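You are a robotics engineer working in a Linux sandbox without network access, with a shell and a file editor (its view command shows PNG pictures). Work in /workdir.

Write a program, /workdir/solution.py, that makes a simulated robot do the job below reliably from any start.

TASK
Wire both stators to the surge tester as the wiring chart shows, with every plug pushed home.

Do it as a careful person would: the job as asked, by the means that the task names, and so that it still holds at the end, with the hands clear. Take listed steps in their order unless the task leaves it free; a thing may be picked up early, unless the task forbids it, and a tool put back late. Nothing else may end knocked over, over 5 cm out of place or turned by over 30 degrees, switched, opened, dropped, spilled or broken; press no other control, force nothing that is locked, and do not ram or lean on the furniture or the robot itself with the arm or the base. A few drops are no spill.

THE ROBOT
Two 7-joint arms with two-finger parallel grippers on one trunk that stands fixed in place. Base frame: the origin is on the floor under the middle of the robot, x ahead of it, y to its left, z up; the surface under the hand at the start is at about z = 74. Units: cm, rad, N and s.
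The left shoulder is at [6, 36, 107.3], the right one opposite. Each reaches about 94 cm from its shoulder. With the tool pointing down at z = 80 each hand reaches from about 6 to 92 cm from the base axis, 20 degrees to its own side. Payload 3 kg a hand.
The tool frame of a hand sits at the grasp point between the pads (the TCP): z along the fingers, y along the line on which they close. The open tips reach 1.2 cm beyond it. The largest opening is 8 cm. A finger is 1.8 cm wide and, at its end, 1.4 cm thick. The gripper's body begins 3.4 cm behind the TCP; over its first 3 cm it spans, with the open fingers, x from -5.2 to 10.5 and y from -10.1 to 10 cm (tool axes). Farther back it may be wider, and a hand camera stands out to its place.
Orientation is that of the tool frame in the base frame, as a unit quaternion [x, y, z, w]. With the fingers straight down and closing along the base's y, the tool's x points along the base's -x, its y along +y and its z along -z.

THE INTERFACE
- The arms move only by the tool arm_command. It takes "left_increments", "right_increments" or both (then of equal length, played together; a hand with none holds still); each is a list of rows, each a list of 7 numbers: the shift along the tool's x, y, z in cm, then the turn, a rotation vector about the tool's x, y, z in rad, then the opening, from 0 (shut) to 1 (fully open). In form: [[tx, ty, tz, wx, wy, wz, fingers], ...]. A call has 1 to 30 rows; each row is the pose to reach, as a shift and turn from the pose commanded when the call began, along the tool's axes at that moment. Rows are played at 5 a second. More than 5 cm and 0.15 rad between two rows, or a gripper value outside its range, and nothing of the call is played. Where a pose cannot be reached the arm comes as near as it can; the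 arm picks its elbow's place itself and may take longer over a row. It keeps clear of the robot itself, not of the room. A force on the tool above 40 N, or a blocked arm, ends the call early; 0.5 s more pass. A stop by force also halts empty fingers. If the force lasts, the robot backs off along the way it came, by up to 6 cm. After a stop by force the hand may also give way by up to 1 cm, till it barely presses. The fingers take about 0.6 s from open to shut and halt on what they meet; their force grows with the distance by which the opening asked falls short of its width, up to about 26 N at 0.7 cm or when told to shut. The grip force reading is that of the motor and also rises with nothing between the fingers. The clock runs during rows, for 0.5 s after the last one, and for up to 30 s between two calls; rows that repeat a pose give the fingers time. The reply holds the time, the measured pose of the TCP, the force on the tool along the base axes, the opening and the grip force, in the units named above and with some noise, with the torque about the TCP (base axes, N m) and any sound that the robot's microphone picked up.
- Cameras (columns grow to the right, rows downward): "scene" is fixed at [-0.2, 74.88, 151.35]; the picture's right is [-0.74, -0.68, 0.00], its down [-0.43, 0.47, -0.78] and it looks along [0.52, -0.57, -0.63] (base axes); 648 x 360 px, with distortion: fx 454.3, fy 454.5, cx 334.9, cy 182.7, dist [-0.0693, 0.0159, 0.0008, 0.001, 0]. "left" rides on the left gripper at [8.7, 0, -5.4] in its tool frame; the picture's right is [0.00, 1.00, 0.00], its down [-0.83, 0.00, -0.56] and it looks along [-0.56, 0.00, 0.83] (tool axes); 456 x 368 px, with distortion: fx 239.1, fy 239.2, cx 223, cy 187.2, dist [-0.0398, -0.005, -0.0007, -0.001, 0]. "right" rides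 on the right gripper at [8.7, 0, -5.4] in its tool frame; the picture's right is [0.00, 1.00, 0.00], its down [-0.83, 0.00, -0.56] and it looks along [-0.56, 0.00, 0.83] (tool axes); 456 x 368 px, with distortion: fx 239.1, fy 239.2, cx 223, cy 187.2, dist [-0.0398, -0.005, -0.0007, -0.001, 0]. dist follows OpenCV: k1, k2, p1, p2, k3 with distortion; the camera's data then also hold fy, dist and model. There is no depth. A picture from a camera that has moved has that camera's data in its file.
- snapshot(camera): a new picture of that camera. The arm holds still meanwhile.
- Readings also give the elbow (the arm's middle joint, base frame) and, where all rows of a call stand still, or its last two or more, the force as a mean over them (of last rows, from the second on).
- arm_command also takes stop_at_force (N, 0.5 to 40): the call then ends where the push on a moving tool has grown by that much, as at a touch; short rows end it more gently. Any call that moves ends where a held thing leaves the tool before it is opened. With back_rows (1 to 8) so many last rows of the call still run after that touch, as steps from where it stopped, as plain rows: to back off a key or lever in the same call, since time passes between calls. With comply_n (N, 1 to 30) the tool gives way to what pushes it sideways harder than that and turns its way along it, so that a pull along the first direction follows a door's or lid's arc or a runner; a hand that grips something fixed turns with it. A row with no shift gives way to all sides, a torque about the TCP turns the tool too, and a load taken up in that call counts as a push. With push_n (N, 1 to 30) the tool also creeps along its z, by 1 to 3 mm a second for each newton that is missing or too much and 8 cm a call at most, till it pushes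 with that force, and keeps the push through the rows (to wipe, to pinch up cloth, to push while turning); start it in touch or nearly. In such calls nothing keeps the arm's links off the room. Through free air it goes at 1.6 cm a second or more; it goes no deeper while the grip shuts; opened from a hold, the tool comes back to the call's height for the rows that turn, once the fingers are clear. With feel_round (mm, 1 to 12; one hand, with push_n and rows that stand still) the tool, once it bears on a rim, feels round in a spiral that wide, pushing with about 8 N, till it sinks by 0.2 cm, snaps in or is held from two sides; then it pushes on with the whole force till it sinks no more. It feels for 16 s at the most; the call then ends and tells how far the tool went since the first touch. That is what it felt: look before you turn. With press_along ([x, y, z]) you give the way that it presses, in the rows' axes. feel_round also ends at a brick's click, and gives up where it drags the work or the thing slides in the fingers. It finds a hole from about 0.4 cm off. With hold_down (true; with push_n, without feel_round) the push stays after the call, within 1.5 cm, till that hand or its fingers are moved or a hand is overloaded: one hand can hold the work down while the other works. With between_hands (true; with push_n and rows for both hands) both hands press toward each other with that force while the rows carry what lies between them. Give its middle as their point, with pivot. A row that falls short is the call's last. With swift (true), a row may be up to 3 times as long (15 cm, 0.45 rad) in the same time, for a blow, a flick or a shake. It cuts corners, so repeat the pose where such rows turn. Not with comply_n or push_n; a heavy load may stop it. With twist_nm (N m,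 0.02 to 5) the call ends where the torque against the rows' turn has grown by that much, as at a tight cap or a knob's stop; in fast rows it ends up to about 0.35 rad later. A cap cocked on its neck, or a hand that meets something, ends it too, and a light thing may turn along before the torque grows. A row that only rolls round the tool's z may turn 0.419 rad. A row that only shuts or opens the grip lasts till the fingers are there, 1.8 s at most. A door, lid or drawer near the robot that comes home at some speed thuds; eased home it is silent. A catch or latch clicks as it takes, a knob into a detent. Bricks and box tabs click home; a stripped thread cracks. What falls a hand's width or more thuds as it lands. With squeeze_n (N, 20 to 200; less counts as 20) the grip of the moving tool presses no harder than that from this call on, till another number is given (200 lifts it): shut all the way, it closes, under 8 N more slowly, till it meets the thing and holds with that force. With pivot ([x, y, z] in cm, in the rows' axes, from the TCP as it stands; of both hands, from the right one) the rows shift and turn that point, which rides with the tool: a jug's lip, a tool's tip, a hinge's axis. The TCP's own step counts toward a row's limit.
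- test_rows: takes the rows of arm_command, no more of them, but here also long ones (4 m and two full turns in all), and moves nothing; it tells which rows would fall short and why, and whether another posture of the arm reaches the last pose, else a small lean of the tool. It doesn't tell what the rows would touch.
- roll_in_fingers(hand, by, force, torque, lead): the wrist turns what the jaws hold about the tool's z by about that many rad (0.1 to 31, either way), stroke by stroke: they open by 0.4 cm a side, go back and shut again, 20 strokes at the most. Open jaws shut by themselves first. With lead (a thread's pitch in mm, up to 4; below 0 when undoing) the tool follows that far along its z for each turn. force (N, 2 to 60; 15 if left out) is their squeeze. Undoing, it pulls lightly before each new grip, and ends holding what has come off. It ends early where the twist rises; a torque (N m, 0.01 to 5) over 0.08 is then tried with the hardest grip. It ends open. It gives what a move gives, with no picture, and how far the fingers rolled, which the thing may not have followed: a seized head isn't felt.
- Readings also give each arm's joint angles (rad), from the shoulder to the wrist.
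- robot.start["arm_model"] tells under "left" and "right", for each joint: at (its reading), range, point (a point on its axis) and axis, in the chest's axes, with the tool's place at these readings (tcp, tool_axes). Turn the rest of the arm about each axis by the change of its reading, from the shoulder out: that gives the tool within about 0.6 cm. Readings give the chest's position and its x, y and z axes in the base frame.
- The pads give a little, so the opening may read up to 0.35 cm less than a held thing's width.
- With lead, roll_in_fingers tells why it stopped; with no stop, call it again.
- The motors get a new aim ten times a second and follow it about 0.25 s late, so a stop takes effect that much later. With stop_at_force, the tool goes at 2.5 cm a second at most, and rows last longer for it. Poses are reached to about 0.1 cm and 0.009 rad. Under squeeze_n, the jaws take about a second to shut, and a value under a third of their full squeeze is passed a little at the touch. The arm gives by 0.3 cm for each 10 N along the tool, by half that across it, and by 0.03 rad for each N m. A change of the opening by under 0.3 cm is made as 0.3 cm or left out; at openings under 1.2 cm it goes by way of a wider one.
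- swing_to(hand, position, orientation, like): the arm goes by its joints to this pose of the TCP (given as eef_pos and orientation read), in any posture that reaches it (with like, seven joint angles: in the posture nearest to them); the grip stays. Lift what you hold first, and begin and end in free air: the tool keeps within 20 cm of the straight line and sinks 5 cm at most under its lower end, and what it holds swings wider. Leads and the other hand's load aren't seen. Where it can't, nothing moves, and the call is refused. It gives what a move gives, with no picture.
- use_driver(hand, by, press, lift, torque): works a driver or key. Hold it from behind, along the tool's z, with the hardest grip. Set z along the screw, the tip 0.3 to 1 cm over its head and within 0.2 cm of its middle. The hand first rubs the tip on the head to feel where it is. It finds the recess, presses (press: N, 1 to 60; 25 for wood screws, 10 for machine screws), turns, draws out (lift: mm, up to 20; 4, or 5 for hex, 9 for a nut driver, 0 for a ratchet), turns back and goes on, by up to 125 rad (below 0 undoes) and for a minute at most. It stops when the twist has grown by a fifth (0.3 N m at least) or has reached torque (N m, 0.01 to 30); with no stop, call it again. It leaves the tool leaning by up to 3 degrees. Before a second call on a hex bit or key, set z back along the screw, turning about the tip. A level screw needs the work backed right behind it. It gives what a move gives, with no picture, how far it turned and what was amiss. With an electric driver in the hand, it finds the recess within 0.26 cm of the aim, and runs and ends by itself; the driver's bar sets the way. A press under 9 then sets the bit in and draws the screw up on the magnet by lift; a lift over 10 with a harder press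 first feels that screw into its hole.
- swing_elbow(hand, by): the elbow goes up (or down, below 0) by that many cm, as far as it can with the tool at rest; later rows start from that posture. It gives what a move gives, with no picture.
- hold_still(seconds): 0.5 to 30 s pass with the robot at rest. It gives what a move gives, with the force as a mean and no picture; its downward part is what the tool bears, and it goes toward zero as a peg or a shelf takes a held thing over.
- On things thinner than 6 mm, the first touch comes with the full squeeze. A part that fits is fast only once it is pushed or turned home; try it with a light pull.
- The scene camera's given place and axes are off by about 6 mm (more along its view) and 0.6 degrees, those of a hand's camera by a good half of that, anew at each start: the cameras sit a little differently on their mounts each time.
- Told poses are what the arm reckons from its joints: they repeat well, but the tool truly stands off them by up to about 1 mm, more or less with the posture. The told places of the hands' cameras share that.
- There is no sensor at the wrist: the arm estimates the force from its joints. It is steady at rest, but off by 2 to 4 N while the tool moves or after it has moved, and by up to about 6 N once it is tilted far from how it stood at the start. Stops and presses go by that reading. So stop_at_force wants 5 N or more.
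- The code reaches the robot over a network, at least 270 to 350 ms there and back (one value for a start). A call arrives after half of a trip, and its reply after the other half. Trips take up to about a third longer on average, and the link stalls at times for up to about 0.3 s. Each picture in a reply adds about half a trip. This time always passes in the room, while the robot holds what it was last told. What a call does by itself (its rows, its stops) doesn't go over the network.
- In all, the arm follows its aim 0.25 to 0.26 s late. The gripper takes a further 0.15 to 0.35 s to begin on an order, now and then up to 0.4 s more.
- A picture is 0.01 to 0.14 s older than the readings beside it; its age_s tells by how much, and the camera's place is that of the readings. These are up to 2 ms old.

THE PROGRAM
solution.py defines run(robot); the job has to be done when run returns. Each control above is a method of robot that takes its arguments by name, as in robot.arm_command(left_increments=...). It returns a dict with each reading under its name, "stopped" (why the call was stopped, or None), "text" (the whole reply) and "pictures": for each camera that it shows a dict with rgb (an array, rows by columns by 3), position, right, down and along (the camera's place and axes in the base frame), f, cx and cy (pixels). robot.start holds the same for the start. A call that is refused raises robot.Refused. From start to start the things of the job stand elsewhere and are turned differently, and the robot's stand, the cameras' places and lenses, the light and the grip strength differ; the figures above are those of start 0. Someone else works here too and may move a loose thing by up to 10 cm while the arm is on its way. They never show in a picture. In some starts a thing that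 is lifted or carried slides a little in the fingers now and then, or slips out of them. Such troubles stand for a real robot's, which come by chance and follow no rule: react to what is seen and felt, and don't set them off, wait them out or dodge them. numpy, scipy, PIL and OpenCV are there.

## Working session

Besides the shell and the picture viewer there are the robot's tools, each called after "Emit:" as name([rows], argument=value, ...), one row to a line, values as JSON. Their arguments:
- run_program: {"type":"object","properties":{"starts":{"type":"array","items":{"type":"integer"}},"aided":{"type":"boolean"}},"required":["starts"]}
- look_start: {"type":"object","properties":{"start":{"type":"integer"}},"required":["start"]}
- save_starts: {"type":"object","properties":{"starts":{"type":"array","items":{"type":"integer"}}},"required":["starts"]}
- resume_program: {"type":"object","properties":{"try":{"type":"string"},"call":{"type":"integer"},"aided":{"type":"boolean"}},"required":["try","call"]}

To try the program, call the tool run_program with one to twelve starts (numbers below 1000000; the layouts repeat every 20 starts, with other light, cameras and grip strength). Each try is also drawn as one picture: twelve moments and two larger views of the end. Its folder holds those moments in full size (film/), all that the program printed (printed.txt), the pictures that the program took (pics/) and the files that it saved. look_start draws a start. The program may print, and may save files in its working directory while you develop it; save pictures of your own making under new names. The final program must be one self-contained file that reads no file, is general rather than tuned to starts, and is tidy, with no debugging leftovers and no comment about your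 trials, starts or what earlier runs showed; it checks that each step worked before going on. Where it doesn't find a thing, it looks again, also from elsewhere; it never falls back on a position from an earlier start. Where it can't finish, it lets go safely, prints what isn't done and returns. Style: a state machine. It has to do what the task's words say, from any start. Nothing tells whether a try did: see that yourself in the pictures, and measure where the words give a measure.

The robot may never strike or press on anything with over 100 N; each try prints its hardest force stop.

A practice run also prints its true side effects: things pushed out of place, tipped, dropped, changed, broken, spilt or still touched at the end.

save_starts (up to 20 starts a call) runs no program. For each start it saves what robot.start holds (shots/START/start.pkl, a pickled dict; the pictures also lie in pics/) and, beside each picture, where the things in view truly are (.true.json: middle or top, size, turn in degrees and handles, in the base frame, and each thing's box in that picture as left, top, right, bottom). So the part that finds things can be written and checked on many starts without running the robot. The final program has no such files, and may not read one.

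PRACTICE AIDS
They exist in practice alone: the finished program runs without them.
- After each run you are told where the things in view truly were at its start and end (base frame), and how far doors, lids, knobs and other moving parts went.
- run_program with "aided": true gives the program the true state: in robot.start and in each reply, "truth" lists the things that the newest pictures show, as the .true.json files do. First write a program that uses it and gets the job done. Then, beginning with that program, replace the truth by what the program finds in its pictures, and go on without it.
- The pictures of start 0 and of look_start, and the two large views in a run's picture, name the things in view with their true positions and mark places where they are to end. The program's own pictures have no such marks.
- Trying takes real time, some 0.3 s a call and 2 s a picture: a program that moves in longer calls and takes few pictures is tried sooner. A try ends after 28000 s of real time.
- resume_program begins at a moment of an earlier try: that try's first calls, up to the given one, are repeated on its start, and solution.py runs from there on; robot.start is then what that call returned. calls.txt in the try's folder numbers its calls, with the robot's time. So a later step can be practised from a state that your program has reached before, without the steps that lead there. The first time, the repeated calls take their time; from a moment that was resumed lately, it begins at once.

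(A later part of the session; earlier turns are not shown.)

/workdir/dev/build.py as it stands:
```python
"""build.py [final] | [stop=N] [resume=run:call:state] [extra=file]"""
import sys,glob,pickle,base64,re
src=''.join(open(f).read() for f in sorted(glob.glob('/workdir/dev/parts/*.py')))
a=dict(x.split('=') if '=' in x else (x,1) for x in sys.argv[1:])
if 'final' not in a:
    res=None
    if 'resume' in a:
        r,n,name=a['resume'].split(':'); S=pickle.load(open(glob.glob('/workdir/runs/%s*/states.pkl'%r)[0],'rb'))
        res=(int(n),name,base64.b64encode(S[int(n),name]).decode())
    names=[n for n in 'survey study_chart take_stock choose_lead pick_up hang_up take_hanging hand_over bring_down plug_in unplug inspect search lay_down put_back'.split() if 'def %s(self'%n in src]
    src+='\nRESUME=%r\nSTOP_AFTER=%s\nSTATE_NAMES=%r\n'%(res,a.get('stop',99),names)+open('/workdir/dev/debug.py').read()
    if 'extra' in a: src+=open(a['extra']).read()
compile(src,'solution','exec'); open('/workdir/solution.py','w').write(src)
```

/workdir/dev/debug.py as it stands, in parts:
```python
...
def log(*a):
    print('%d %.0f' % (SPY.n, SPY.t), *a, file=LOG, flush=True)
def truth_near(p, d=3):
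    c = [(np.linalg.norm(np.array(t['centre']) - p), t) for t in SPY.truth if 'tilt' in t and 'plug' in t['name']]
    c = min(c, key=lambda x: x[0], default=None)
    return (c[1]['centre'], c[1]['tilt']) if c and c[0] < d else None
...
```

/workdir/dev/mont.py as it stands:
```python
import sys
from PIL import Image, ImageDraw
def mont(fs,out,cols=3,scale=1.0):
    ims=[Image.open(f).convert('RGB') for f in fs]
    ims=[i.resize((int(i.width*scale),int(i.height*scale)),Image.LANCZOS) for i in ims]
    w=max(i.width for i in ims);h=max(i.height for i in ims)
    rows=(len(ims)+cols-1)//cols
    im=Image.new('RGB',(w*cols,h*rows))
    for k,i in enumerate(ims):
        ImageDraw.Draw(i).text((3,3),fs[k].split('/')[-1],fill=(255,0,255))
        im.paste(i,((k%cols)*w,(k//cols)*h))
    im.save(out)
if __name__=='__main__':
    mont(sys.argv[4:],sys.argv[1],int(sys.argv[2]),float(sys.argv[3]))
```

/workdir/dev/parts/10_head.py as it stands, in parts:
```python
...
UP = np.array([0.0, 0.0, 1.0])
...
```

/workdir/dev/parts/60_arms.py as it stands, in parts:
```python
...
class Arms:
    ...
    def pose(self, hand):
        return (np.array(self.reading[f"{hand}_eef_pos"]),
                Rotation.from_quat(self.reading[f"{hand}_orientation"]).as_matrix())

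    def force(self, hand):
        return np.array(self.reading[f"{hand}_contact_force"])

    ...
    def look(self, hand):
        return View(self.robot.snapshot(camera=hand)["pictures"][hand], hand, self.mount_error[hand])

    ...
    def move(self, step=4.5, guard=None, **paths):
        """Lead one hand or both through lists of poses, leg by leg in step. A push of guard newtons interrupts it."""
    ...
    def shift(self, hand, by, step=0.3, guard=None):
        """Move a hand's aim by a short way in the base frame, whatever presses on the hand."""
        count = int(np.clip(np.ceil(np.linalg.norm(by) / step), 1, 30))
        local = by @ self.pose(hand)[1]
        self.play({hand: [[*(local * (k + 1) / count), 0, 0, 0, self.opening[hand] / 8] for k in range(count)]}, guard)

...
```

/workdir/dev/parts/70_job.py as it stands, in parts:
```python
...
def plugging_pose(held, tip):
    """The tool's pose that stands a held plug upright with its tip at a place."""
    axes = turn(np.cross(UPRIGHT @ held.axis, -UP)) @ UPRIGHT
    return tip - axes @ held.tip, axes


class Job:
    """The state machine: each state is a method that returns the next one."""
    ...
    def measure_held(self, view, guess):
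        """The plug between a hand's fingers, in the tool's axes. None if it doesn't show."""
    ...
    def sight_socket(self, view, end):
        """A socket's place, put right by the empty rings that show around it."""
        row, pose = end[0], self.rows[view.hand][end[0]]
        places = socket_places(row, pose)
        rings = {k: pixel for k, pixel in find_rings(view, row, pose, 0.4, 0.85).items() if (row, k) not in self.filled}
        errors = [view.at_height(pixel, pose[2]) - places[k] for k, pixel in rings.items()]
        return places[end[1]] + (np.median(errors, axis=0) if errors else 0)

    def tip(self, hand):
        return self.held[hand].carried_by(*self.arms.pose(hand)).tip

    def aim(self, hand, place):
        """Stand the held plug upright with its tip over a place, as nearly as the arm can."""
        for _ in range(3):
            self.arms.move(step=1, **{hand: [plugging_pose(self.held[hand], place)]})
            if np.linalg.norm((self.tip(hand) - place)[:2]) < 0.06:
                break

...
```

Emit:
run_program(starts=[0,9,5,4], aided=true)

```text
start 0: the program ran to its end; ended at 387 s after 202 calls; force stops 0; side effects: none; picture: runs/013_start0/film.png
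truly, at the start (base frame, cm): red test lead middle [33.2, 33.9, 74.3]; red plug middle [36.8, 22.9, 74.6], turned 128.0 degrees; red plug middle [40.3, 24.7, 74.6], turned 133.0 degrees; red test lead middle [56.0, -35.0, 74.3]; red plug middle [54.0, -23.6, 74.6], turned 92.0 degrees; red plug middle [58.1, -23.6, 74.6], turned 93.0 degrees; yellow test lead middle [49.2, -39.1, 74.3]; yellow plug middle [46.7, -27.8, 74.6], turned 154.0 degrees; yellow plug middle [49.7, -27.5, 74.6], turned 97.0 degrees; yellow test lead middle [63.1, 32.5, 74.3]; yellow plug middle [61.3, 21.0, 74.6], turned 96.0 degrees; yellow plug middle [65.3, 21.1, 74.6], turned 88.0 degrees; blue test lead middle [72.8, -32.7, 74.3]; blue plug middle [68.2, -22.0, 74.6], turned 97.0 degrees; blue plug middle [72.1, -21.1, 74.6], turned 108.0 degrees; blue test lead middle [47.6, 33.0, 74.3]
truly, at the end (base frame, cm): red test lead middle [53.1, 17.1, 80.8]; red plug middle [59.1, 13.3, 80.1], turned -89.0 degrees; red plug middle [51.0, 12.8, 81.3], turned 89.0 degrees; red test lead middle [57.7, 1.2, 82.1]; red plug middle [59.0, 9.5, 80.1], turned 90.0 degrees; red plug middle [51.1, -3.6, 81.1], turned -90.0 degrees; yellow test lead middle [49.2, -39.1, 74.3]; yellow plug middle [46.7, -27.8, 74.6], turned 154.0 degrees; yellow plug middle [49.7, -27.5, 74.6], turned 97.0 degrees; yellow test lead middle [51.8, 3.5, 83.5]; yellow plug middle [51.0, 9.1, 81.1], turned -89.0 degrees; yellow plug middle [59.1, 5.7, 80.1], turned 90.0 degrees; blue test lead middle [72.8, -32.7, 74.3]; blue plug middle [68.2, -22.0, 74.6], turned 97.0 degrees; blue plug middle [72.1, -21.1, 74.6], turned 108.0 degrees; blue test lead middle [47.6, 33.0, 74.3]
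Not done: practice stop
filled 6 real 605

start 9: the program ran to its end; ended at 352 s after 201 calls; force stops 0; side effects: surge plug3a is still touched; surge plug3b is still touched; surge lead yellow1 is still touched; picture: runs/013_start9/film.png
truly, at the start (base frame, cm): red test lead middle [56.1, 32.8, 74.3]; red plug middle [54.3, 21.3, 74.6], turned 93.0 degrees; red plug middle [58.3, 21.4, 74.6], turned 95.0 degrees; red test lead middle [69.2, -42.1, 74.6]; red plug middle [67.4, -30.3, 74.6], turned -117.0 degrees; red plug middle [72.6, -31.0, 74.6], turned -100.0 degrees; yellow test lead middle [64.5, -42.1, 74.3]; yellow plug middle [60.6, -31.2, 74.6], turned 108.0 degrees; yellow plug middle [64.5, -30.5, 74.6], turned 94.0 degrees; yellow test lead middle [81.3, 28.3, 74.3]; yellow plug middle [76.6, 17.7, 74.6], turned 81.0 degrees; yellow plug middle [80.5, 16.7, 74.6], turned 73.0 degrees; blue test lead middle [71.8, -40.1, 74.6]; blue plug middle [78.0, -30.6, 74.6], turned -39.0 degrees; blue plug middle [79.9, -31.9, 74.6], turned -27.0 degrees; blue test lead middle [62.3, 30.9, 74.3]
truly, at the end (base frame, cm): red test lead middle [67.4, 3.8, 83.4]; red plug middle [65.3, 8.9, 81.1], turned -89.0 degrees; red plug middle [72.9, 8.4, 80.1], turned 89.0 degrees; red test lead middle [69.2, -42.1, 74.6]; red plug middle [67.4, -30.3, 74.6], turned -117.0 degrees; red plug middle [72.6, -31.0, 74.6], turned -100.0 degrees; yellow test lead middle [64.5, -42.1, 74.3]; yellow plug middle [60.6, -31.2, 74.6], turned 108.0 degrees; yellow plug middle [64.5, -30.5, 74.6], turned 94.0 degrees; yellow test lead middle [70.0, 12.7, 90.8]; yellow plug middle [71.3, 23.9, 92.1], turned -89.0 degrees; yellow plug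 middle [73.2, 0.6, 83.4], turned 90.0 degrees; blue test lead middle [71.8, -40.1, 74.6]; blue plug middle [78.0, -30.6, 74.6], turned -39.0 degrees; blue plug middle [79.9, -31.9, 74.6], turned -27.0 degrees; blue test lead middle [62.3, 30.9, 74.3]
Not done: a plug would not go in
filled 2 real 536

start 5: the program ran to its end; ended at 202 s after 111 calls; force stops 0; side effects: surge plug1a is still touched; picture: runs/013_start5/film.png
truly, at the start (base frame, cm): red test lead middle [48.9, 32.6, 74.3]; red plug middle [44.0, 22.1, 74.6], turned 76.0 degrees; red plug middle [47.9, 21.1, 74.6], turned 79.0 degrees; red test lead middle [68.0, -39.1, 74.3]; red plug middle [64.0, -28.3, 74.6], turned 103.0 degrees; red plug middle [68.0, -27.6, 74.6], turned 103.0 degrees; yellow test lead middle [59.7, -32.8, 74.3]; yellow plug middle [55.9, -21.8, 74.6], turned 105.0 degrees; yellow plug middle [59.8, -21.2, 74.6], turned 95.0 degrees; yellow test lead middle [73.5, 33.3, 74.4]; yellow plug middle [75.5, 21.9, 74.6], turned -161.0 degrees; yellow plug middle [79.4, 23.3, 74.6], turned -161.0 degrees; blue test lead middle [77.9, -38.3, 74.3]; blue plug middle [73.0, -27.8, 74.6], turned 98.0 degrees; blue plug middle [76.9, -26.8, 74.6], turned 110.0 degrees; blue test lead middle [63.6, 32.0, 74.3]
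truly, at the end (base frame, cm): red test lead middle [48.9, 32.6, 74.3]; red plug middle [44.0, 22.1, 74.6], turned 76.0 degrees; red plug middle [47.9, 21.1, 74.6], turned 79.0 degrees; red test lead middle [68.6, 15.8, 90.3]; red plug middle [60.4, 13.8, 84.3], turned 90.0 degrees; red plug middle [69.0, 12.8, 80.1], turned -90.0 degrees; yellow test lead middle [59.7, -32.8, 74.3]; yellow plug middle [55.9, -21.8, 74.6], turned 105.0 degrees; yellow plug middle [59.8, -21.2, 74.6], turned 95.0 degrees; yellow test lead middle [73.5, 33.3, 74.4]; yellow plug middle [75.5, 21.9, 74.6], turned -161.0 degrees; yellow plug middle [79.4, 23.3, 74.6], turned -161.0 degrees; blue test lead middle [77.9, -38.3, 74.3]; blue plug middle [73.0, -27.8, 74.6], turned 98.0 degrees; blue plug middle [76.9, -26.8, 74.6], turned 110.0 degrees; blue test lead middle [63.6, 32.0, 74.3]
Not done: a plug would not go in
filled 1 real 265

start 4: the program ran to its end; ended at 231 s after 128 calls; force stops 0; side effects: surge plug0a is still touched; picture: runs/013_start4/film.png
truly, at the start (base frame, cm): red test lead middle [46.1, 33.2, 74.3]; red plug middle [41.1, 22.7, 74.6], turned 76.0 degrees; red plug middle [45.0, 21.7, 74.6], turned 78.0 degrees; red test lead middle [60.1, -38.8, 74.4]; red plug middle [58.8, -27.7, 74.6], turned 49.0 degrees; red plug middle [60.8, -27.1, 74.6], turned 20.0 degrees; yellow test lead middle [54.0, -33.8, 74.3]; yellow plug middle [51.7, -22.4, 74.6], turned 99.0 degrees; yellow plug middle [55.7, -22.3, 74.6], turned 87.0 degrees; yellow test lead middle [69.3, 40.0, 74.3]; yellow plug middle [66.6, 28.7, 74.6], turned 88.0 degrees; yellow plug middle [70.6, 28.4, 74.6], turned 83.0 degrees; blue test lead middle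 [64.9, -40.0, 74.4]; blue plug middle [67.2, -28.6, 74.6], turned 23.0 degrees; blue plug middle [70.4, -30.1, 74.6], turned 114.0 degrees; blue test lead middle [53.8, 35.7, 74.3]
truly, at the end (base frame, cm): red test lead middle [57.4, 9.0, 84.5]; red plug middle [55.4, 13.3, 84.2], turned -90.0 degrees; red plug middle [64.1, 13.3, 80.1], turned 90.0 degrees; red test lead middle [60.1, -38.8, 74.4]; red plug middle [58.8, -27.7, 74.6], turned 49.0 degrees; red plug middle [60.8, -27.1, 74.6], turned 20.0 degrees; yellow test lead middle [54.0, -33.8, 74.3]; yellow plug middle [51.7, -22.4, 74.6], turned 99.0 degrees; yellow plug middle [55.7, -22.3, 74.6], turned 87.0 degrees; yellow test lead middle [69.3, 40.0, 74.3]; yellow plug middle [66.6, 28.7, 74.6], turned 88.0 degrees; yellow plug middle [70.6, 28.4, 74.6], turned 83.0 degrees; blue test lead middle [64.9, -40.0, 74.4]; blue plug middle [67.2, -28.6, 74.6], turned 23.0 degrees; blue plug middle [70.4, -30.1, 74.6], turned 114.0 degrees; blue test lead middle [53.8, 35.7, 74.3]
Not done: a plug would not go in
filled 1 real 322
```

```bash
cd /workdir; for s in 5 4; do echo == $s; awk '/STATE pick_up/{f=1} f' runs/013_start$s/log.txt | grep -v "pic c\|take_stock\|  hanging\|STOPPED" | sed 's/array//; s/other \[[^]]*\]//; s/  */ /g' | cut -c1-190; done
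```

```text
== 5
33 63 STATE pick_up (0, 0, 'red') right back 0.3 cost 0.0 [ 68.17 -28.21 75.35] z [ 0. 0. -1.]
38 73 grip right 0 -> 1.1 39.8 [ 68.1 -28.36 75.39] F [ 0.7 -1. 0.1]
38 73 STATE hang_up (0, 0, 'red')
40 82 STATE take_hanging (0, 0, 'red')
46 88 located [ 57.19 -1.56 100.02] ax[-0.01 0.03 -1. ] s0.81 ('centre', ([57.19, -1.55, 99.62]), 'tilt 2', ([57.3, -1.7, 99.6], 3))
50 94 grip left 0 -> 1.13 40.1 [ 57.3 -0.61 100.99] F [-0.2 1.9 0.4]
51 94 held left [-0.43 0.04 1.19] ax[-0.39 -0. 0.92] s0.77 w 1.13 ('centre', ([57.44, -0.66, 99.33]), 'tilt 2', ([57.4, -0.7, 99.6], 1))
51 94 STATE hand_over (0, 0, 'red')
54 106 grip right 7 -> 6.99 0.0 [ 53.03 -4.05 104.56] F [-1.3 -1.4 -2.4]
54 106 STATE take_hanging (0, 0, 'red')
62 114 located [ 59.57 -1.71 101.79] ax[ 0.16 -0.37 -0.92] s0.85 ('centre', ([ 59.63, -1.85, 101.42]), 'tilt 24', ([59.6, -1.9, 101.4], 23))
65 120 grip right 0 -> 1.13 40.3 [ 59.42 -2.32 102.58] F [-2.1 -0.1 -2.2]
66 120 held right [-0.11 0.01 1.17] ax[-0.35 0.01 0.94] s0.90 w 1.13 ('centre', ([ 59.93, -2.19, 101.11]), 'tilt 9', ([59.9, -2.2, 101.1], 6))
66 120 STATE bring_down (0, 0, 'red')
68 128 STATE plug_in (0, 0, 'red')
70 131 held right [-0.27 0.04 1.33] ax[-0.36 0.01 0.93] s0.79 w 1.13 ('centre', ([68.93, 12.92, 83.06]), 'tilt 1', ([69.0, 12.9, 83.3], 2))
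70 131 socket ('tester', 0) [-0.03 -0.02 0. ]
73 137 feel right [-0. -0. -2.2] True at [68.76 12.82 82.88] F [ 0. -1.7 1.6] [2.6 1.7 0. ] tip [-0. -0.04 -0.81] ([69.0, 12.8, 81.4], 1)
74 141 shift [-0. -0. -1.8] tip [ 0.03 -0.03 -1.68] F [-5.2 -5.9 15.4] ([69.0, 12.8, 80.5], 1)
74 141 feel right [-0. -0. -1.8] False at [68.77 12.85 82.01] F [-5.2 -5.9 15.4] [2.7 1.8 0. ] tip [ 0.03 -0.03 -1.68] ([69.0, 12.8, 80.5], 1)
75 143 shift [0. 0. 2.98] tip [-0.01 0.01 0.35] F [-1. 0.6 -1.8] ([69.0, 12.9, 82.5], 1)
76 143 held right [-0.29 0. 1.32] ax[-0.35 0.01 0.94] s0.80 w 1.13 ('centre', ([68.97, 12.89, 82.3 ]), 'tilt 1', ([69.0, 12.9, 82.5], 1))
76 143 socket ('tester', 0) [-0.04 -0.03 0. ]
78 147 feel right [-0. -0. -2.2] True at [68.96 12.84 83.32] F [-1.7 -0.5 -1. ] [ 1.3 2. -0.5] tip [ 0.12 0.02 -0.37] ([69.2, 12.8, 81.8], 2)
79 148 shift [0. 0. 1.67] tip [0.13 0.01 1.32] F [-1.3 -0.5 -2.4] ([69.2, 12.8, 83.5], 2)
80 148 held right [-0.23 -0.02 1.3 ] ax[-0.36 0.01 0.93] s0.78 w 1.13 ('centre', ([69.19, 12.87, 83.31]), 'tilt 1', ([69.2, 12.8, 83.5], 2))
80 148 socket ('tester', 0) [-0.01 -0.02 0. ]
82 154 feel right [-0. -0. -2.2] True at [68.68 12.82 82.26] F [ 0.4 -0.7 0.8] [ 1.6 1.4 -0.3] tip [-0.08 0.01 -1.39] ([69.0, 12.8, 80.7], 0)
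83 158 heard snap
83 158 shift [-0. -0. -1.8] tip [-0.05 0.02 -2.04] F [-3. -4.5 18.1] ([69.0, 12.8, 80.1], 0)
83 158 feel right [-0. -0. -1.8] False at [68.68 12.82 81.6 ] F [-3. -4.5 18.1] [ 1.7 1.5 -0.5] tip [-0.05 0.02 -2.04] ([69.0, 12.8, 80.1], 0)
84 160 grip right 2.4 -> 2.42 0.1 [68.67 12.83 81.59] F [-0.1 0. -0.8]
85 164 SHORT right [ 0.09 -0.05 -1.11] 0 deg goal [ 58.67 -11.17 105.59] [-0.616, -0.003, 1.072, 2.255, -0.281, 0.562, -2.47] t: 163.8 left_eef_pos: [66.99, 35.79, 93.54] left_orientation: [
85 164 STATE plug_in (0, 0, 'red')
87 167 held left [-0.29 -0.01 1.21] ax[-0.41 -0. 0.91] s0.85 w 1.1 ('centre', ([60.43, 13.9 , 84.11]), 'tilt 1', ([60.4, 13.9, 84.3], 3))
87 167 socket ('fixture', 0) [-0.01 0.01 0. ]
91 173 feel left [-0. -0. -2.2] True at [60.14 13.93 84.18] F [ 1.5 -0.4 0.9] [ 0.2 0.6 -1.8] tip [ 0.04 0.01 -0.22] ([60.3, 13.9, 82.8], 1)
92 174 shift [0. 0. 1.52] tip [ 0.04 -0.02 1.26] F [ 1.5 1.9 -0.7] ([60.3, 13.9, 84.2], 1)
93 174 held left [-0.4 0.02 1.17] ax[-0.4 -0.01 0.92] s0.80 w 1.1 ('centre', ([60.28, 13.86, 84.03]), 'tilt 1', ([60.3, 13.9, 84.2], 1))
93 174 socket ('fixture', 0) [-0.04 -0.01 0. ]
95 179 feel left [-0. -0. -2.2] True at [60.33 13.93 83.64] F [ 0.4 1.8 -1.4] [ 0.6 0. -1.6] tip [ 0.1 0.03 -0.77] ([60.5, 13.9, 82.2], 2)
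96 183 feel left [-0. -0. -1.8] True at [60.33 13.93 83.08] F [-1.3 -1.1 1.9] [-0.6 -0.3 -1.7] tip [ 0.12 0.03 -1.33] ([60.4, 13.9, 81.7], 2)
97 185 shift [0. 0. 2.63] tip [0.11 0.02 1.33] F [0.6 0. 0.4] ([60.5, 13.9, 84.3], 2)
98 185 held left [-0.3 0.02 1.15] ax[-0.42 -0. 0.91] s0.81 w 1.1 ('centre', ([60.52, 13.9 , 84.17]), 'tilt 1', ([60.5, 13.9, 84.3], 2))
98 185 socket ('fixture', 0) [-0.01 0.01 0. ]
100 188 feel left [-0. -0. -2.2] True at [59.94 14. 84.35] F [-0.6 0.8 0.4] [-0.6 -0.5 -1.7] tip [-0.22 0.06 -0. ] ([60.1, 14.0, 82.9], 1)
101 190 shift [0. 0. 1.3] tip [-0.2 -0.03 1.26] F [1.5 0.5 0. ] ([60.1, 13.9, 84.2], 1)
102 190 held left [-0.41 -0.02 1.2 ] ax[-0.41 -0. 0.91] s0.84 w 1.1 ('centre', ([60.1 , 13.92, 83.95]), 'tilt 1', ([60.1, 13.9, 84.2], 1))
102 190 socket ('fixture', 0) [-0.01 0.03 0. ]
105 195 feel left [-0. -0. -2.2] True at [60.31 14.08 84.28] F [0.6 1.6 1.7] [-1.5 0.4 -2.3] tip [ 0.07 0.19 -0.16] ([60.4, 14.1, 82.8], 2)
106 196 shift [0. 0. 1.46] tip [0.13 0.21 1.3 ] F [-0.3 0.2 -0.8] ([60.5, 14.1, 84.3], 2)
107 196 held left [-0.34 0.01 1.17] ax[-0.41 -0.01 0.91] s0.77 w 1.1 ('centre', ([60.53, 14.11, 84.14]), 'tilt 0', ([60.5, 14.1, 84.3], 2))
107 196 socket ('fixture', 0) [-0. 0. 0.]
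110 201 feel left [-0. -0. -2.2] True at [60.26 13.81 84.25] F [0.3 0.9 2.1] [-1.3 0.3 -2.9] tip [ 0.05 -0.13 -0.14] ([60.4, 13.8, 82.8], 2)
111 202 shift [0. 0. 1.44] tip [ 0.03 -0.15 1.36] F [-0.1 0.9 -0.8] ([60.4, 13.8, 84.3], 2)
111 202 GIVEUP a plug would not go in
== 4
33 63 STATE pick_up (0, 0, 'red') left back 0.3 cost 0.0 [41.53 23.27 75.35] z [ 0. 0. -1.]
38 74 grip left 0 -> 1.1 35.8 [41.46 23.42 75.35] F [-0.7 -0.1 0.1]
38 74 STATE hang_up (0, 0, 'red')
40 83 STATE take_hanging (0, 0, 'red')
46 91 located [58.45 1.49 99.75] ax[ 0.05 -0.03 -1. ] s0.81 ('centre', ([58.47, 1.47, 99.35]), 'tilt 3', ([58.6, 1.7, 99.1], 3))
50 98 grip right 0 -> 1.13 35.9 [ 58.39 0.62 100.7 ] F [-0.3 0.6 -1. ]
51 98 held right [-0.14 0.05 1.14] ax[-0.46 -0. 0.89] s0.78 w 1.13 ('centre', ([58.82, 0.58, 99.23]), 'tilt 1', ([58.7, 0.6, 99.1], 1))
51 98 STATE hand_over (0, 0, 'red')
54 111 grip left 7 -> 7.02 0.0 [ 53.03 4.02 104.67] F [-1.7 1.4 1.3]
54 111 STATE take_hanging (0, 0, 'red')
64 122 located [ 58.97 1.93 101.24] ax[-0.13 0.4 -0.91] s0.90 ('centre', ([ 58.92, 2.09, 100.88]), 'tilt 25', ([58.9, 2.1, 100.9], 24))
68 130 grip left 0 -> 1.13 36.1 [ 58.95 2.38 102.25] F [-0.4 -0.7 2.3]
69 130 held left [-0.05 -0.04 1.32] ax[-0.41 0.01 0.91] s0.83 w 1.13 ('centre', ([ 59.44, 2.55, 100.64]), 'tilt 1', ([59.4, 2.6, 100.7], 1))
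69 130 STATE bring_down (0, 0, 'red')
71 138 STATE plug_in (0, 0, 'red')
73 142 held right [-0.49 0.05 1.31] ax[-0.44 0.01 0.9 ] s0.78 w 1.13 ('centre', ([63.85, 13.31, 82.99]), 'tilt 2', ([63.9, 13.4, 83.2], 1))
73 142 socket ('tester', 0) [-0. -0.04 0. ]
77 148 feel right [-0. -0. -2.2] True at [64.02 13.24 82.85] F [ 0. -0.2 -1.6] [-1.2 0.3 1.5] tip [ 0.02 -0.01 -0.83] ([64.2, 13.3, 81.3], 3)
78 153 feel right [-0. -0. -1.8] True at [63.99 13.25 82.36] F [-0.9 -1.8 -2.2] [-1.7 0.3 1.5] tip [-0.01 -0. -1.32] ([64.2, 13.3, 80.8], 3)
79 155 shift [0. 0. 2.62] tip [0.04 0.11 1.26] F [-1.4 -0.2 -4.2] ([64.2, 13.4, 83.4], 5)
80 155 held right [-0.53 0.04 1.33] ax[-0.48 0. 0.88] s0.76 w 1.13 ('centre', ([64.13, 13.34, 83.11]), 'tilt 3', ([64.2, 13.4, 83.4], 5))
80 155 socket ('tester', 0) [-0. -0.02 0. ]
83 160 feel right [-0. -0. -2.2] True at [64.05 13.29 83.32] F [-0.5 -0.2 -0.6] [-1.5 -0.2 2. ] tip [ 0.1 0. -0.39] ([64.3, 13.3, 81.8], 2)
84 161 shift [0. 0. 1.69] tip [ 0.14 -0.02 1.34] F [-1. 1.1 -0.8] ([64.3, 13.3, 83.5], 2)
85 161 held right [-0.45 0.01 1.27] ax[-0.47 0.01 0.88] s0.72 w 1.13 ('centre', ([64.29, 13.27, 83.31]), 'tilt 0', ([64.3, 13.3, 83.5], 2))
85 161 socket ('tester', 0) [-0.02 -0.03 0. ]
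87 166 feel right [-0. -0. -2.2] True at [63.76 13.3 83.43] F [ 0.1 -0.2 0.3] [-1.4 -0.1 1.7] tip [-0.14 0.08 -0.2 ] ([64.0, 13.3, 81.9], 3)
88 167 shift [0. 0. 1.5] tip [-0.21 0.08 1.3 ] F [ 0.6 -0.4 -1.3] ([63.9, 13.3, 83.4], 3)
89 167 held right [-0.47 0.07 1.28] ax[-0.48 0. 0.88] s0.76 w 1.13 ('centre', ([63.87, 13.25, 83.18]), 'tilt 1', ([63.9, 13.3, 83.4], 3))
89 167 socket ('tester', 0) [-0.01 -0.04 0. ]
91 171 feel right [-0. -0. -2.2] True at [63.92 13.43 83.37] F [-0.3 0.6 -0.5] [-0.5 0.1 1.7] tip [-0.02 0.13 -0.27] ([64.1, 13.5, 81.8], 3)
92 173 shift [0. 0. 1.57] tip [-0.05 0.24 1.25] F [ 0.7 0.5 -1. ] ([64.1, 13.6, 83.4], 3)
93 173 held right [-0.45 0.05 1.28] ax[-0.47 0. 0.88] s0.72 w 1.13 ('centre', ([64.1 , 13.49, 83.15]), 'tilt 0', ([64.1, 13.5, 83.4], 3))
93 173 socket ('tester', 0) [-0. -0.02 0. ]
97 180 shift [-0. -0. -2.2] tip [ 0.01 -0.05 -1.31] F [-0.2 -0.3 4. ] ([64.1, 13.3, 80.8], 2)
97 180 feel right [-0. -0. -2.2] False at [63.92 13.22 82.32] F [-0.2 -0.3 4. ] [-0.4 0.3 1.4] tip [ 0.01 -0.05 -1.31] ([64.1, 13.3, 80.8], 2)
98 184 heard snap
98 184 shift [-0. -0. -1.8] tip [-0.02 -0.01 -2.12] F [-5.5 -3.5 19.4] ([64.1, 13.3, 80.1], 1)
98 184 feel right [-0. -0. -1.8] False at [63.87 13.26 81.5 ] F [-5.5 -3.5 19.4] [-0.5 0.6 1.2] tip [-0.02 -0.01 -2.12] ([64.1, 13.3, 80.1], 1)
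99 186 grip right 2.4 -> 2.41 0.1 [63.86 13.24 81.49] F [-1.3 -0.6 -1.2]
100 190 SHORT right [ 0.1 0.01 -1.11] 0 deg goal [ 53.86 -10.76 105.49] [0.534, -0.131, -0.04, 2.435, -0.539, 0.45, -2.206] t: 189.8 left_eef_pos: [61.63, 36.28, 93.54] left_orientation: [0.
100 190 STATE plug_in (0, 0, 'red')
102 193 held left [ 0.02 -0.1 1.26] ax[-0.42 0.01 0.91] s0.83 w 1.13 ('centre', ([55.45, 13.37, 84.37]), 'tilt 1', ([55.4, 13.5, 84.3], 2))
102 193 socket ('fixture', 0) [0.01 0.01 0. ]
106 199 feel left [-0. -0. -2.2] True at [55. 13.23 84.32] F [-0.6 0.7 1.8] [ 0.2 0.6 -2.1] tip [ 0.09 -0.03 -0.14] ([55.4, 13.4, 82.8], 1)
107 200 shift [0. 0. 1.44] tip [ 0.02 -0.04 1.31] F [0.2 0.7 1.4] ([55.4, 13.4, 84.2], 1)
108 200 held left [ 0.02 -0.05 1.24] ax[-0.41 0.01 0.91] s0.82 w 1.13 ('centre', ([55.48, 13.27, 84.25]), 'tilt 1', ([55.4, 13.4, 84.2], 1))
108 200 socket ('fixture', 0) [0.03 0.01 0. ]
111 206 feel left [-0. -0. -2.2] True at [55.14 13.33 83.88] F [-0.3 -0.2 2.1] [ 0.1 0.6 -2.1] tip [ 0.19 0.02 -0.58] ([55.5, 13.5, 82.3], 2)
112 210 feel left [-0. -0. -1.8] True at [55.03 13.29 83.19] F [-0.6 0.3 3.2] [ 0.1 0.5 -1.3] tip [ 0.11 -0. -1.27] ([55.5, 13.5, 81.6], 2)
113 212 shift [0. 0. 2.57] tip [0.19 0.1 1.2 ] F [-0.4 0.5 1. ] ([55.5, 13.5, 84.1], 3)
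114 212 held left [ 0.02 -0.01 1.27] ax[-0.41 0.01 0.91] s0.80 w 1.13 ('centre', ([55.68, 13.4 , 84.11]), 'tilt 0', ([55.5, 13.5, 84.1], 3))
114 212 socket ('fixture', 0) [ 0.04 -0.01 0. ]
117 216 feel left [-0. -0. -2.2] True at [54.69 13.33 84.43] F [-0.7 -0.1 0.9] [ 0. 0.4 -1.6] tip [-0.25 0. -0.05] ([55.1, 13.5, 82.9], 3)
118 218 shift [0. 0. 1.35] tip [-0.23 0.05 1.27] F [-1.1 -0.3 -0.2] ([55.1, 13.5, 84.2], 3)
119 218 held left [ 0.02 -0.04 1.25] ax[-0.42 0. 0.91] s0.88 w 1.13 ('centre', ([55.23, 13.42, 84.22]), 'tilt 1', ([55.1, 13.5, 84.2], 3))
119 218 socket ('fixture', 0) [0.06 0.02 0. ]
121 222 feel left [-0. -0. -2.2] True at [55.04 13.45 84.32] F [ 0. -0.4 1.3] [ 0. 0.2 -1.2] tip [ 0.07 0.1 -0.14] ([55.5, 13.6, 82.8], 2)
122 223 shift [0. 0. 1.44] tip [0.02 0.21 1.25] F [-0.2 0. 1.2] ([55.4, 13.7, 84.2], 2)
123 223 held left [-0.02 -0.08 1.24] ax[-0.43 0. 0.9 ] s0.84 w 1.13 ('centre', ([55.49, 13.63, 84.18]), 'tilt 0', ([55.4, 13.7, 84.2], 2))
123 223 socket ('fixture', 0) [0.03 0.01 0. ]
127 229 feel left [-0. -0. -2.2] True at [55.01 13.15 84.37] F [-0.8 -0.3 1.7] [ 0. 0.5 -1.4] tip [ 0.05 -0.12 -0.09] ([55.4, 13.3, 82.8], 2)
128 231 shift [0. 0. 1.39] tip [ 0.05 -0.12 1.31] F [-0.9 0.5 0.1] ([55.4, 13.3, 84.2], 2)
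128 231 GIVEUP a plug would not go in
```

```bash
cd /workdir; cat > /tmp/x1.py <<'E'

def push_home(self, hand, end):
    A = self.arms
    for miss, kw in [((0,0),dict(push_n=22,feel_round=4)), ((0.2,0),dict(push_n=22,feel_round=4)), ((-0.2,0.1),dict(push_n=22,feel_round=4)), ((0.1,-0.3),dict(push_n=22,feel_round=5)),
                     ((0,0),dict(push_n=22)), ((0.1,0),dict(push_n=22)), ((0,0.1),dict(push_n=22,comply_n=3)), ((-0.3,0),dict(push_n=26,feel_round=5))]:
        view = A.look(hand)
        self.held[hand] = self.measure_held(view, self.held[hand]) or self.held[hand]
        socket = self.sight_socket(view, end)
        self.aim(hand, socket + (*miss, 0.45))
        down = (-UP @ A.pose(hand)[1]).tolist(); t0 = SPY.t
        try:
            A.reading = A.robot.arm_command(**{hand + '_increments': [[0] * 7] * (3 if 'feel_round' in kw else 15)}, press_along=down, **kw)
        except Exception as e:
            log('refused', e); continue
        log('TRY', miss, kw, 'dt %.1f' % (SPY.t - t0), 'tip', self.tip(hand) - socket, 'F', A.force(hand), A.reading['stopped'], '|', ' '.join(l for l in A.reading['text'].split('\n') if not l.startswith(('left', 'right', 'chest', 't:')))[:300])
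        A.look(hand); log('    truth', truth_near(self.tip(hand), 5))
        A.shift(hand, (socket[2] + 1.5 - self.tip(hand)[2]) * UP, 0.3)
        A.move(**{hand: [plugging_pose(self.held[hand], socket + 1.3 * UP)]})
    return False
Job.push_home = push_home
E
python3 dev/build.py resume=013_start4:100:plug_in extra=/tmp/x1.py
```

```text
(no output)
```

Emit:
resume_program(try="013_start4", call=100, aided=true)

```text
start 4: the program ran to its end; ended at 311 s after 55 calls; force stops 0; side effects: surge plug0a is still touched; picture: runs/014_start4/film.png
truly, at the start (base frame, cm): red test lead middle [46.1, 33.2, 74.3]; red plug middle [41.1, 22.7, 74.6], turned 76.0 degrees; red plug middle [45.0, 21.7, 74.6], turned 78.0 degrees; red test lead middle [60.1, -38.8, 74.4]; red plug middle [58.8, -27.7, 74.6], turned 49.0 degrees; red plug middle [60.8, -27.1, 74.6], turned 20.0 degrees; yellow test lead middle [54.0, -33.8, 74.3]; yellow plug middle [51.7, -22.4, 74.6], turned 99.0 degrees; yellow plug middle [55.7, -22.3, 74.6], turned 87.0 degrees; yellow test lead middle [69.3, 40.0, 74.3]; yellow plug middle [66.6, 28.7, 74.6], turned 88.0 degrees; yellow plug middle [70.6, 28.4, 74.6], turned 83.0 degrees; blue test lead middle [64.9, -40.0, 74.4]; blue plug middle [67.2, -28.6, 74.6], turned 23.0 degrees; blue plug middle [70.4, -30.1, 74.6], turned 114.0 degrees; blue test lead middle [53.8, 35.7, 74.3]
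truly, at the end (base frame, cm): red test lead middle [57.6, 9.1, 84.5]; red plug middle [55.1, 13.4, 84.4], turned -90.0 degrees; red plug middle [64.1, 13.3, 80.1], turned 91.0 degrees; red test lead middle [60.1, -38.8, 74.4]; red plug middle [58.8, -27.7, 74.6], turned 49.0 degrees; red plug middle [60.8, -27.1, 74.6], turned 20.0 degrees; yellow test lead middle [54.0, -33.8, 74.3]; yellow plug middle [51.7, -22.4, 74.6], turned 99.0 degrees; yellow plug middle [55.7, -22.3, 74.6], turned 87.0 degrees; yellow test lead middle [69.3, 40.0, 74.3]; yellow plug middle [66.6, 28.7, 74.6], turned 88.0 degrees; yellow plug middle [70.6, 28.4, 74.6], turned 83.0 degrees; blue test lead middle [64.9, -40.0, 74.4]; blue plug middle [67.2, -28.6, 74.6], turned 23.0 degrees; blue plug middle [70.4, -30.1, 74.6], turned 114.0 degrees; blue test lead middle [53.8, 35.7, 74.3]
Not done: a plug would not go in
filled 1 real 176
```

```bash
cd /workdir; grep -v "pic c\|socket\|shift" runs/014_start4/log.txt | sed 's/array//; s/  */ /g' | cut -c1-520
```

```text
100 0 STATE plug_in (0, 0, 'red')
102 193 held left [ 0.01 -0.09 1.28] ax[-0.42 0. 0.91] s0.82 w 1.13 ('centre', ([55.46, 13.38, 84.34]), 'tilt 0', ([55.4, 13.5, 84.3], 2))
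104 199 STOPPED stopped in row 3 (left hand): it sank and bears again, or is held from two sides; the commanded pose is now th
104 199 heard snap
stopped in row 3 (left hand): it s
104 199 TRY (0, 0) {'push_n': 22, 'feel_round': 4} dt 4.5 tip [ 0.12 0.06 -1.85] F [-0.5 -0.7 1.5] stopped in row 3 (left hand): it sank and bears again, or is held from two sides; the commanded pose is now the measured one | the left tool went since the first touch: [-0.06, 0.0, -1.26] heard: snap stopped in row 3 (left hand): it sank and bears again, or is held from two sides; the commanded pose is now the measured one
105 199 truth ([55.4, 13.5, 81.1], 1)
106 203 heard pop
108 204 held left [ 0.03 -0.05 1.23] ax[-0.41 0. 0.91] s0.82 w 1.13 ('centre', ([55.49, 13.32, 84.33]), 'tilt 1', ([55.4, 13.4, 84.3], 1))
110 209 STOPPED stopped in row 3 (left hand): it sank and bears again, or is held from two sides; the commanded pose is now th
110 209 TRY (0.2, 0) {'push_n': 22, 'feel_round': 4} dt 3.5 tip [ 0.16 -0.02 -1.26] F [-2.4 -1.4 2.8] stopped in row 3 (left hand): it sank and bears again, or is held from two sides; the commanded pose is now the measured one | the left tool went since the first touch: [-0.14, 0.01, -1.13] stopped in row 3 (left hand): it sank and bears again, or is held from two sides; the commanded pose is now the measured one
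111 209 truth ([55.5, 13.5, 81.7], 2)
114 214 held left [ 0.03 -0.06 1.24] ax[-0.42 0. 0.91] s0.83 w 1.13 ('centre', ([55.51, 13.32, 84.21]), 'tilt 1', ([55.4, 13.4, 84.2], 3))
116 233 TRY (-0.2, 0.1) {'push_n': 22, 'feel_round': 4} dt 17.6 tip [-0.05 0.1 -0.34] F [-0.7 -0.2 8.5] None | the left tool went since the first touch: [0.15, -0.03, -0.31]
117 233 truth ([55.0, 13.6, 82.7], 19)
120 238 held left [-0.29 -0.06 1.1 ] ax[-0.69 -0. 0.73] s0.63 w 1.13 ('centre', ([55.12, 13.37, 84.3 ]), 'tilt 18', ([55.0, 13.5, 84.4], 19))
124 248 STOPPED stopped in row 3 (left hand): it sank and bears again, or is held from two sides; the commanded pose is now th
124 248 heard snap
stopped in row 3 (left hand): it s
124 248 TRY (0.1, -0.3) {'push_n': 22, 'feel_round': 5} dt 5.7 tip [ 0.07 0.02 -1.91] F [-0.7 0. 2.6] stopped in row 3 (left hand): it sank and bears again, or is held from two sides; the commanded pose is now the measured one | the left tool went since the first touch: [-0.12, 0.25, -1.8] heard: snap stopped in row 3 (left hand): it sank and bears again, or is held from two sides; the commanded pose is now the measured one
125 248 truth ([55.4, 13.5, 81.1], 0)
126 251 heard pop
128 252 held left [-0.18 -0.02 1.18] ax[-0.58 0.01 0.81] s0.75 w 1.13 ('centre', ([55.77, 13.37, 84.21]), 'tilt 8', ([55.5, 13.5, 84.3], 2))
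132 260 TRY (0, 0) {'push_n': 22} dt 3.8 tip [ 0.08 0.01 -0.22] F [-3.3 1.6 21.8] None | 
133 260 truth ([55.3, 13.5, 82.8], 9)
136 264 held left [-0.33 -0.05 1.19] ax[-0.65 0.01 0.76] s0.51 w 1.13 ('centre', ([55.29, 13.39, 84.17]), 'tilt 5', ([55.2, 13.5, 84.4], 9))
140 272 TRY (0.1, 0) {'push_n': 22} dt 3.8 tip [ 0.26 -0. -1.35] F [-4.3 4.5 23.2] None | 
141 272 truth ([55.5, 13.4, 81.8], 4)
144 277 held left [-0.25 -0.04 1.08] ax[-0.69 -0.01 0.73] s0.67 w 1.13 ('centre', ([55.35, 13.39, 84.39]), 'tilt 4', ([55.3, 13.5, 84.4], 4))
146 282 heard snap
146 282 TRY (0, 0.1) {'push_n': 22, 'comply_n': 3} dt 3.9 tip [ 0.13 0.02 -1.88] F [-4.2 -0.6 20.8] None | heard: snap
147 282 truth ([55.4, 13.5, 81.1], 1)
148 286 heard pop
150 288 held left [-0.06 -0.01 1.15] ax[-0.55 0.01 0.84] s0.75 w 1.13 ('centre', ([55.7 , 13.32, 84.31]), 'tilt 10', ([55.3, 13.4, 84.3], 1))
152 308 TRY (-0.3, 0) {'push_n': 26, 'feel_round': 5} dt 17.9 tip [-0.28 -0.64 -0.2 ] F [ 1.7 0.5 11.4] None | the left tool went since the first touch: [-0.01, -0.58, -0.07]
153 308 truth ([54.7, 12.9, 82.8], 15)
155 311 GIVEUP a plug would not go in
```

```bash
cd /workdir; awk '/STATE pick_up/{f=1} f' runs/013_start9/log.txt | grep -v "pic c\|take_stock\|  hanging\|STOPPED\|shift\|socket" | sed 's/array//; s/other \[[^]]*\]//; s/  */ /g' | cut -c1-170 | grep "located\|FAIL\|STATE pick\|SHORT\|unbr"; tail -28 runs/013_start9/log.txt | grep feel | sed 's/array//; s/other \[[^]]*\]//; s/  */ /g' | cut -c1-170;  awk '/STATE pick_up/{f=1} f' runs/013_start0/log.txt | sed 's/array//; s/other \[[^]]*\]//; s/  */ /g' | cut -c1-170 | grep "located\|FAIL\|STATE pick\|SHORT\|unbr\|feel"; python3 dev/mont.py /tmp/m.png 3 1 $(ls runs/013_start9/pics/*.png | tail -6 | sed -n '1p;2p;6p') $(ls runs/013_start0/pics/*.png | tail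 -7 | sed -n '1p;6p;7p')
```

```text
33 65 STATE pick_up (0, 0, 'red') left back 0.3 cost 0.0 [54.38 21.97 75.35] z [ 0. 0. -1.]
46 92 located [58.19 1.19 99.92] ax[ 0.07 0. -1. ] s0.73 ('centre', ([58.21, 1.19, 99.52]), 'tilt 4', ([58.5, 1.5, 99.1], 3))
62 114 FAILURE the hanging plug could not be gripped
69 123 located [58.56 1.62 99.69] ax[ 0.03 -0.04 -1. ] s0.68 ('centre', ([58.57, 1.6 , 99.29]), 'tilt 3', ([58.7, 1.7, 99.1], 3))
86 152 located [ 59.1 1.76 101. ] ax[-0.15 0.43 -0.89] s0.78 ('centre', ([ 59.04, 1.93, 100.64]), 'tilt 27', ([59.0, 2.0, 100.8], 24))
114 202 SHORT right [ 0.11 0.07 -1.24] 1 deg goal [ 62.45 -15.6 105.66] [0.091, 0.035, 0.264, 2.246, -0.349, 0.457, -2.513] t: 202.1 left_eef_pos: [70.71, 31.42, 93.3] le
121 219 SHORT left [-0.12 0.08 -0.69] 0 deg goal [ 55.11 32.84 106.55] [-0.304, -0.344, 0.391, 2.613, 0.232, 0.403, -3.241] t: 219.0 left_eef_pos: [54.99, 32.92, 105.86] 
124 223 unbroken right blue 0.0
124 223 unbroken right yellow 0.05
124 223 unbroken right red 0.05
124 223 STATE pick_up (2, 1, 'yellow') left back 0.3 cost 0.2 [76.84 18.42 75.51] z [-0.05 -0.2 -0.98]
139 252 located [ 58.27 2.41 100.41] ax[ 0.09 0.02 -1. ] s0.72 ('centre', ([ 58.3 , 2.41, 100.01]), 'tilt 5', ([58.7, 2.8, 99.6], 3))
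145 261 FAILURE the hanging plug could not be gripped
152 270 located [58.72 2.96 99.92] ax[-0. -0.05 -1. ] s0.80 ('centre', ([58.72, 2.94, 99.52]), 'tilt 3', ([58.7, 2.9, 99.6], 3))
169 299 located [ 59.06 2.17 102.11] ax[-0.15 0.46 -0.87] s0.81 ('centre', ([ 59. , 2.35, 101.76]), 'tilt 29', ([59.0, 2.3, 101.8], 27))
182 328 feel right [-0. -0. -1.8] False at [72.97 0.79 81.89] F [-8.4 -4. 18.5] [-1.5 0.3 -0.5] tip [ 0.02 -0.01 -1.5 ] ([73.3, 0.8, 80.5], 1)
186 333 feel right [-0. -0. -2.2] True at [73.09 0.79 83.17] F [-3.3 1.2 -1.7] [-1.6 0.4 -0.8] tip [ 0.15 0.03 -0.18] ([73.5, 0.8, 81.8], 2)
190 338 feel right [-0. -0. -2.2] True at [72.79 0.75 83.22] F [0.9 0.9 3. ] [-1.6 0.4 -0.4] tip [-0.1 -0.06 -0.13] ([73.1, 0.7, 81.9], 1)
194 344 feel right [-0. -0. -2.2] True at [72.99 0.93 83.19] F [-1.5 -0.9 3.4] [-1.1 -0.7 -0.1] tip [ 0.03 0.16 -0.18] ([73.3, 0.9, 81.8], 2)
200 351 feel right [-0. -0. -2.2] True at [73. 0.63 83.21] F [-2. 1.6 -0.5] [-1.2 -0.6 -0.2] tip [ 0.04 -0.16 -0.19] ([73.3, 0.6, 81.8], 2)
33 60 STATE pick_up (0, 0, 'red') left back 0.3 cost 0.0 [40.05 25.37 75.35] z [ 0. 0. -1.]
46 87 located [58.61 2.06 99.52] ax[ 0. -0.05 -1. ] s0.87 ('centre', ([58.61, 2.05, 99.12]), 'tilt 3', ([58.5, 2.0, 99.2], 2))
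63 115 located [ 58.98 2.06 101.49] ax[-0.12 0.4 -0.91] s0.95 ('centre', ([ 58.93, 2.22, 101.13]), 'tilt 25', ([59.0, 2.2, 101.2], 24))
74 136 feel left [-0. -0. -2.2] True at [58.82 13.3 82.83] F [-0.7 0.6 -2.4] [2. 3.3 3.1] tip [-0. 0.01 -0.74] ([59.1, 13.3, 81.2], 0)
75 140 feel left [-0. -0. -1.8] False at [58.81 13.32 81.73] F [-4.6 2.7 12.9] [2. 3.4 3.1] tip [ 0.01 0.03 -1.84] ([59.1, 13.3, 80.1], 0)
77 146 SHORT left [ 0.16 0.02 -0.61] 0 deg goal [ 48.8 37.33 105.72] [0.321, -0.552, -0.417, 2.796, -0.41, 0.414, -2.892] t: 145.8 left_eef_pos: [48.96, 37.35, 105.11] le
81 153 feel right [-0. -0. -2.2] True at [50.7 12.9 83.45] F [1.5 1.5 0. ] [-2.9 0. 0.6] tip [ 0.06 -0.04 -0.78] ([51.1, 12.8, 82.1], 1)
82 157 feel right [-0. -0. -1.8] True at [50.65 12.91 82.59] F [-0.2 0.6 -1. ] [-1.3 0.9 -0.3] tip [ 0.04 -0.03 -1.64] ([51.0, 12.9, 81.3], 1)
87 168 unbroken left blue 0.0
87 168 unbroken right yellow 0.05
87 168 unbroken right green 0.0
87 168 STATE pick_up (1, 4, 'red') right back 0.3 cost 0.0 [ 54.13 -24.21 75.35] z [ 0. 0. -1.]
102 196 located [57.42 -2.31 99.91] ax[-0.02 0.03 -1. ] s0.91 ('centre', ([57.41, -2.3 , 99.51]), 'tilt 2', ([57.4, -2.3, 99.6], 2))
117 221 located [ 59.41 -1.79 102.08] ax[ 0.15 -0.38 -0.91] s0.91 ('centre', ([ 59.47, -1.94, 101.72]), 'tilt 24', ([59.4, -2.0, 101.7], 24))
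127 241 feel left [-0. -0. -2.2] True at [58.88 9.53 82.53] F [-3.1 1.8 3.1] [1.7 1.5 2.3] tip [ 0. 0.02 -0.57] ([59.1, 9.5, 81.4], 0)
128 245 feel left [-0. -0. -1.8] False at [58.88 9.52 81.28] F [-6.2 2. 14.6] [2.1 1.5 2.5] tip [ 0.01 0.02 -1.82] ([59.1, 9.5, 80.1], 0)
130 251 SHORT left [ 0.06 0.1 -0.78] 1 deg goal [ 48.85 33.53 105.32] [0.155, -0.504, -0.119, 2.801, -0.147, 0.4, -2.983] t: 250.6 left_eef_pos: [48.91, 33.63, 104.54] le
134 257 feel right [-0. -0. -2.2] True at [50.97 -3.54 83.67] F [ 2.8 2. -0.3] [-1.2 1.5 0.6] tip [ 0.11 -0.01 -0.73] ([51.2, -3.6, 82.2], 2)
135 261 feel right [-0. -0. -1.8] False at [50.93 -3.52 82.59] F [ 0.2 -1.7 18.4] [-1.3 0.9 0.2] tip [ 0.09 0. -1.8 ] ([51.2, -3.6, 81.1], 1)
137 268 SHORT right [ 0.27 -0.01 -0.62] 0 deg goal [ 40.91 -27.52 106.59] [0.171, -0.787, 0.101, 2.918, -0.033, 0.628, -2.854] t: 267.6 left_eef_pos: [48.92, 33.61, 104.5
140 272 unbroken right yellow 0.05
140 272 unbroken right green 0.0
140 272 STATE pick_up (2, 1, 'yellow') left back 0.3 cost 1.1 [61.3 21.89 75.51] z [ 0.05 -0.2 -0.98]
161 308 located [ 58.1 2.64 100.04] ax[-0. -0.05 -1. ] s0.91 ('centre', ([58.1 , 2.62, 99.64]), 'tilt 3', ([58.2, 2.6, 99.5], 3))
179 337 located [ 58.98 2.22 102.08] ax[-0.15 0.46 -0.87] s0.94 ('centre', ([ 58.92, 2.41, 101.73]), 'tilt 29', ([58.9, 2.3, 101.8], 29))
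192 361 feel right [-0. -0. -2.2] True at [58.66 5.71 82.93] F [1.5 1.2 3.9] [-2.4 0. -0.7] tip [ 0.03 -0.04 -0.58] ([59.1, 5.7, 81.4], 1)
193 365 feel right [-0. -0. -1.8] False at [58.63 5.73 81.6 ] F [ 0.4 -1.6 15.3] [-2. 1.1 -1. ] tip [ 0.02 -0.02 -1.91] ([59.1, 5.7, 80.1], 1)
195 371 SHORT right [ 0.37 0.03 -0.42] 1 deg goal [ 48.61 -18.28 105.64] [-0.161, -0.45, 0.606, 2.655, 0.173, 0.482, -2.831] t: 370.9 left_eef_pos: [56.7, 28.76, 93.67] l
199 378 feel left [-0. -0. -2.2] True at [50.66 9.08 83.35] F [-2.2 0.7 1.1] [0.7 2. 1.7] tip [ 0.1 0.04 -1.17] ([51.1, 9.1, 81.7], 1)
200 382 feel left [-0. -0. -1.8] True at [50.6 9.07 82.8 ] F [-2.5 -0.3 -0.1] [1.2 1.6 1.5] tip [ 0.06 0.04 -1.72] ([51.1, 9.0, 81.1], 1)
```

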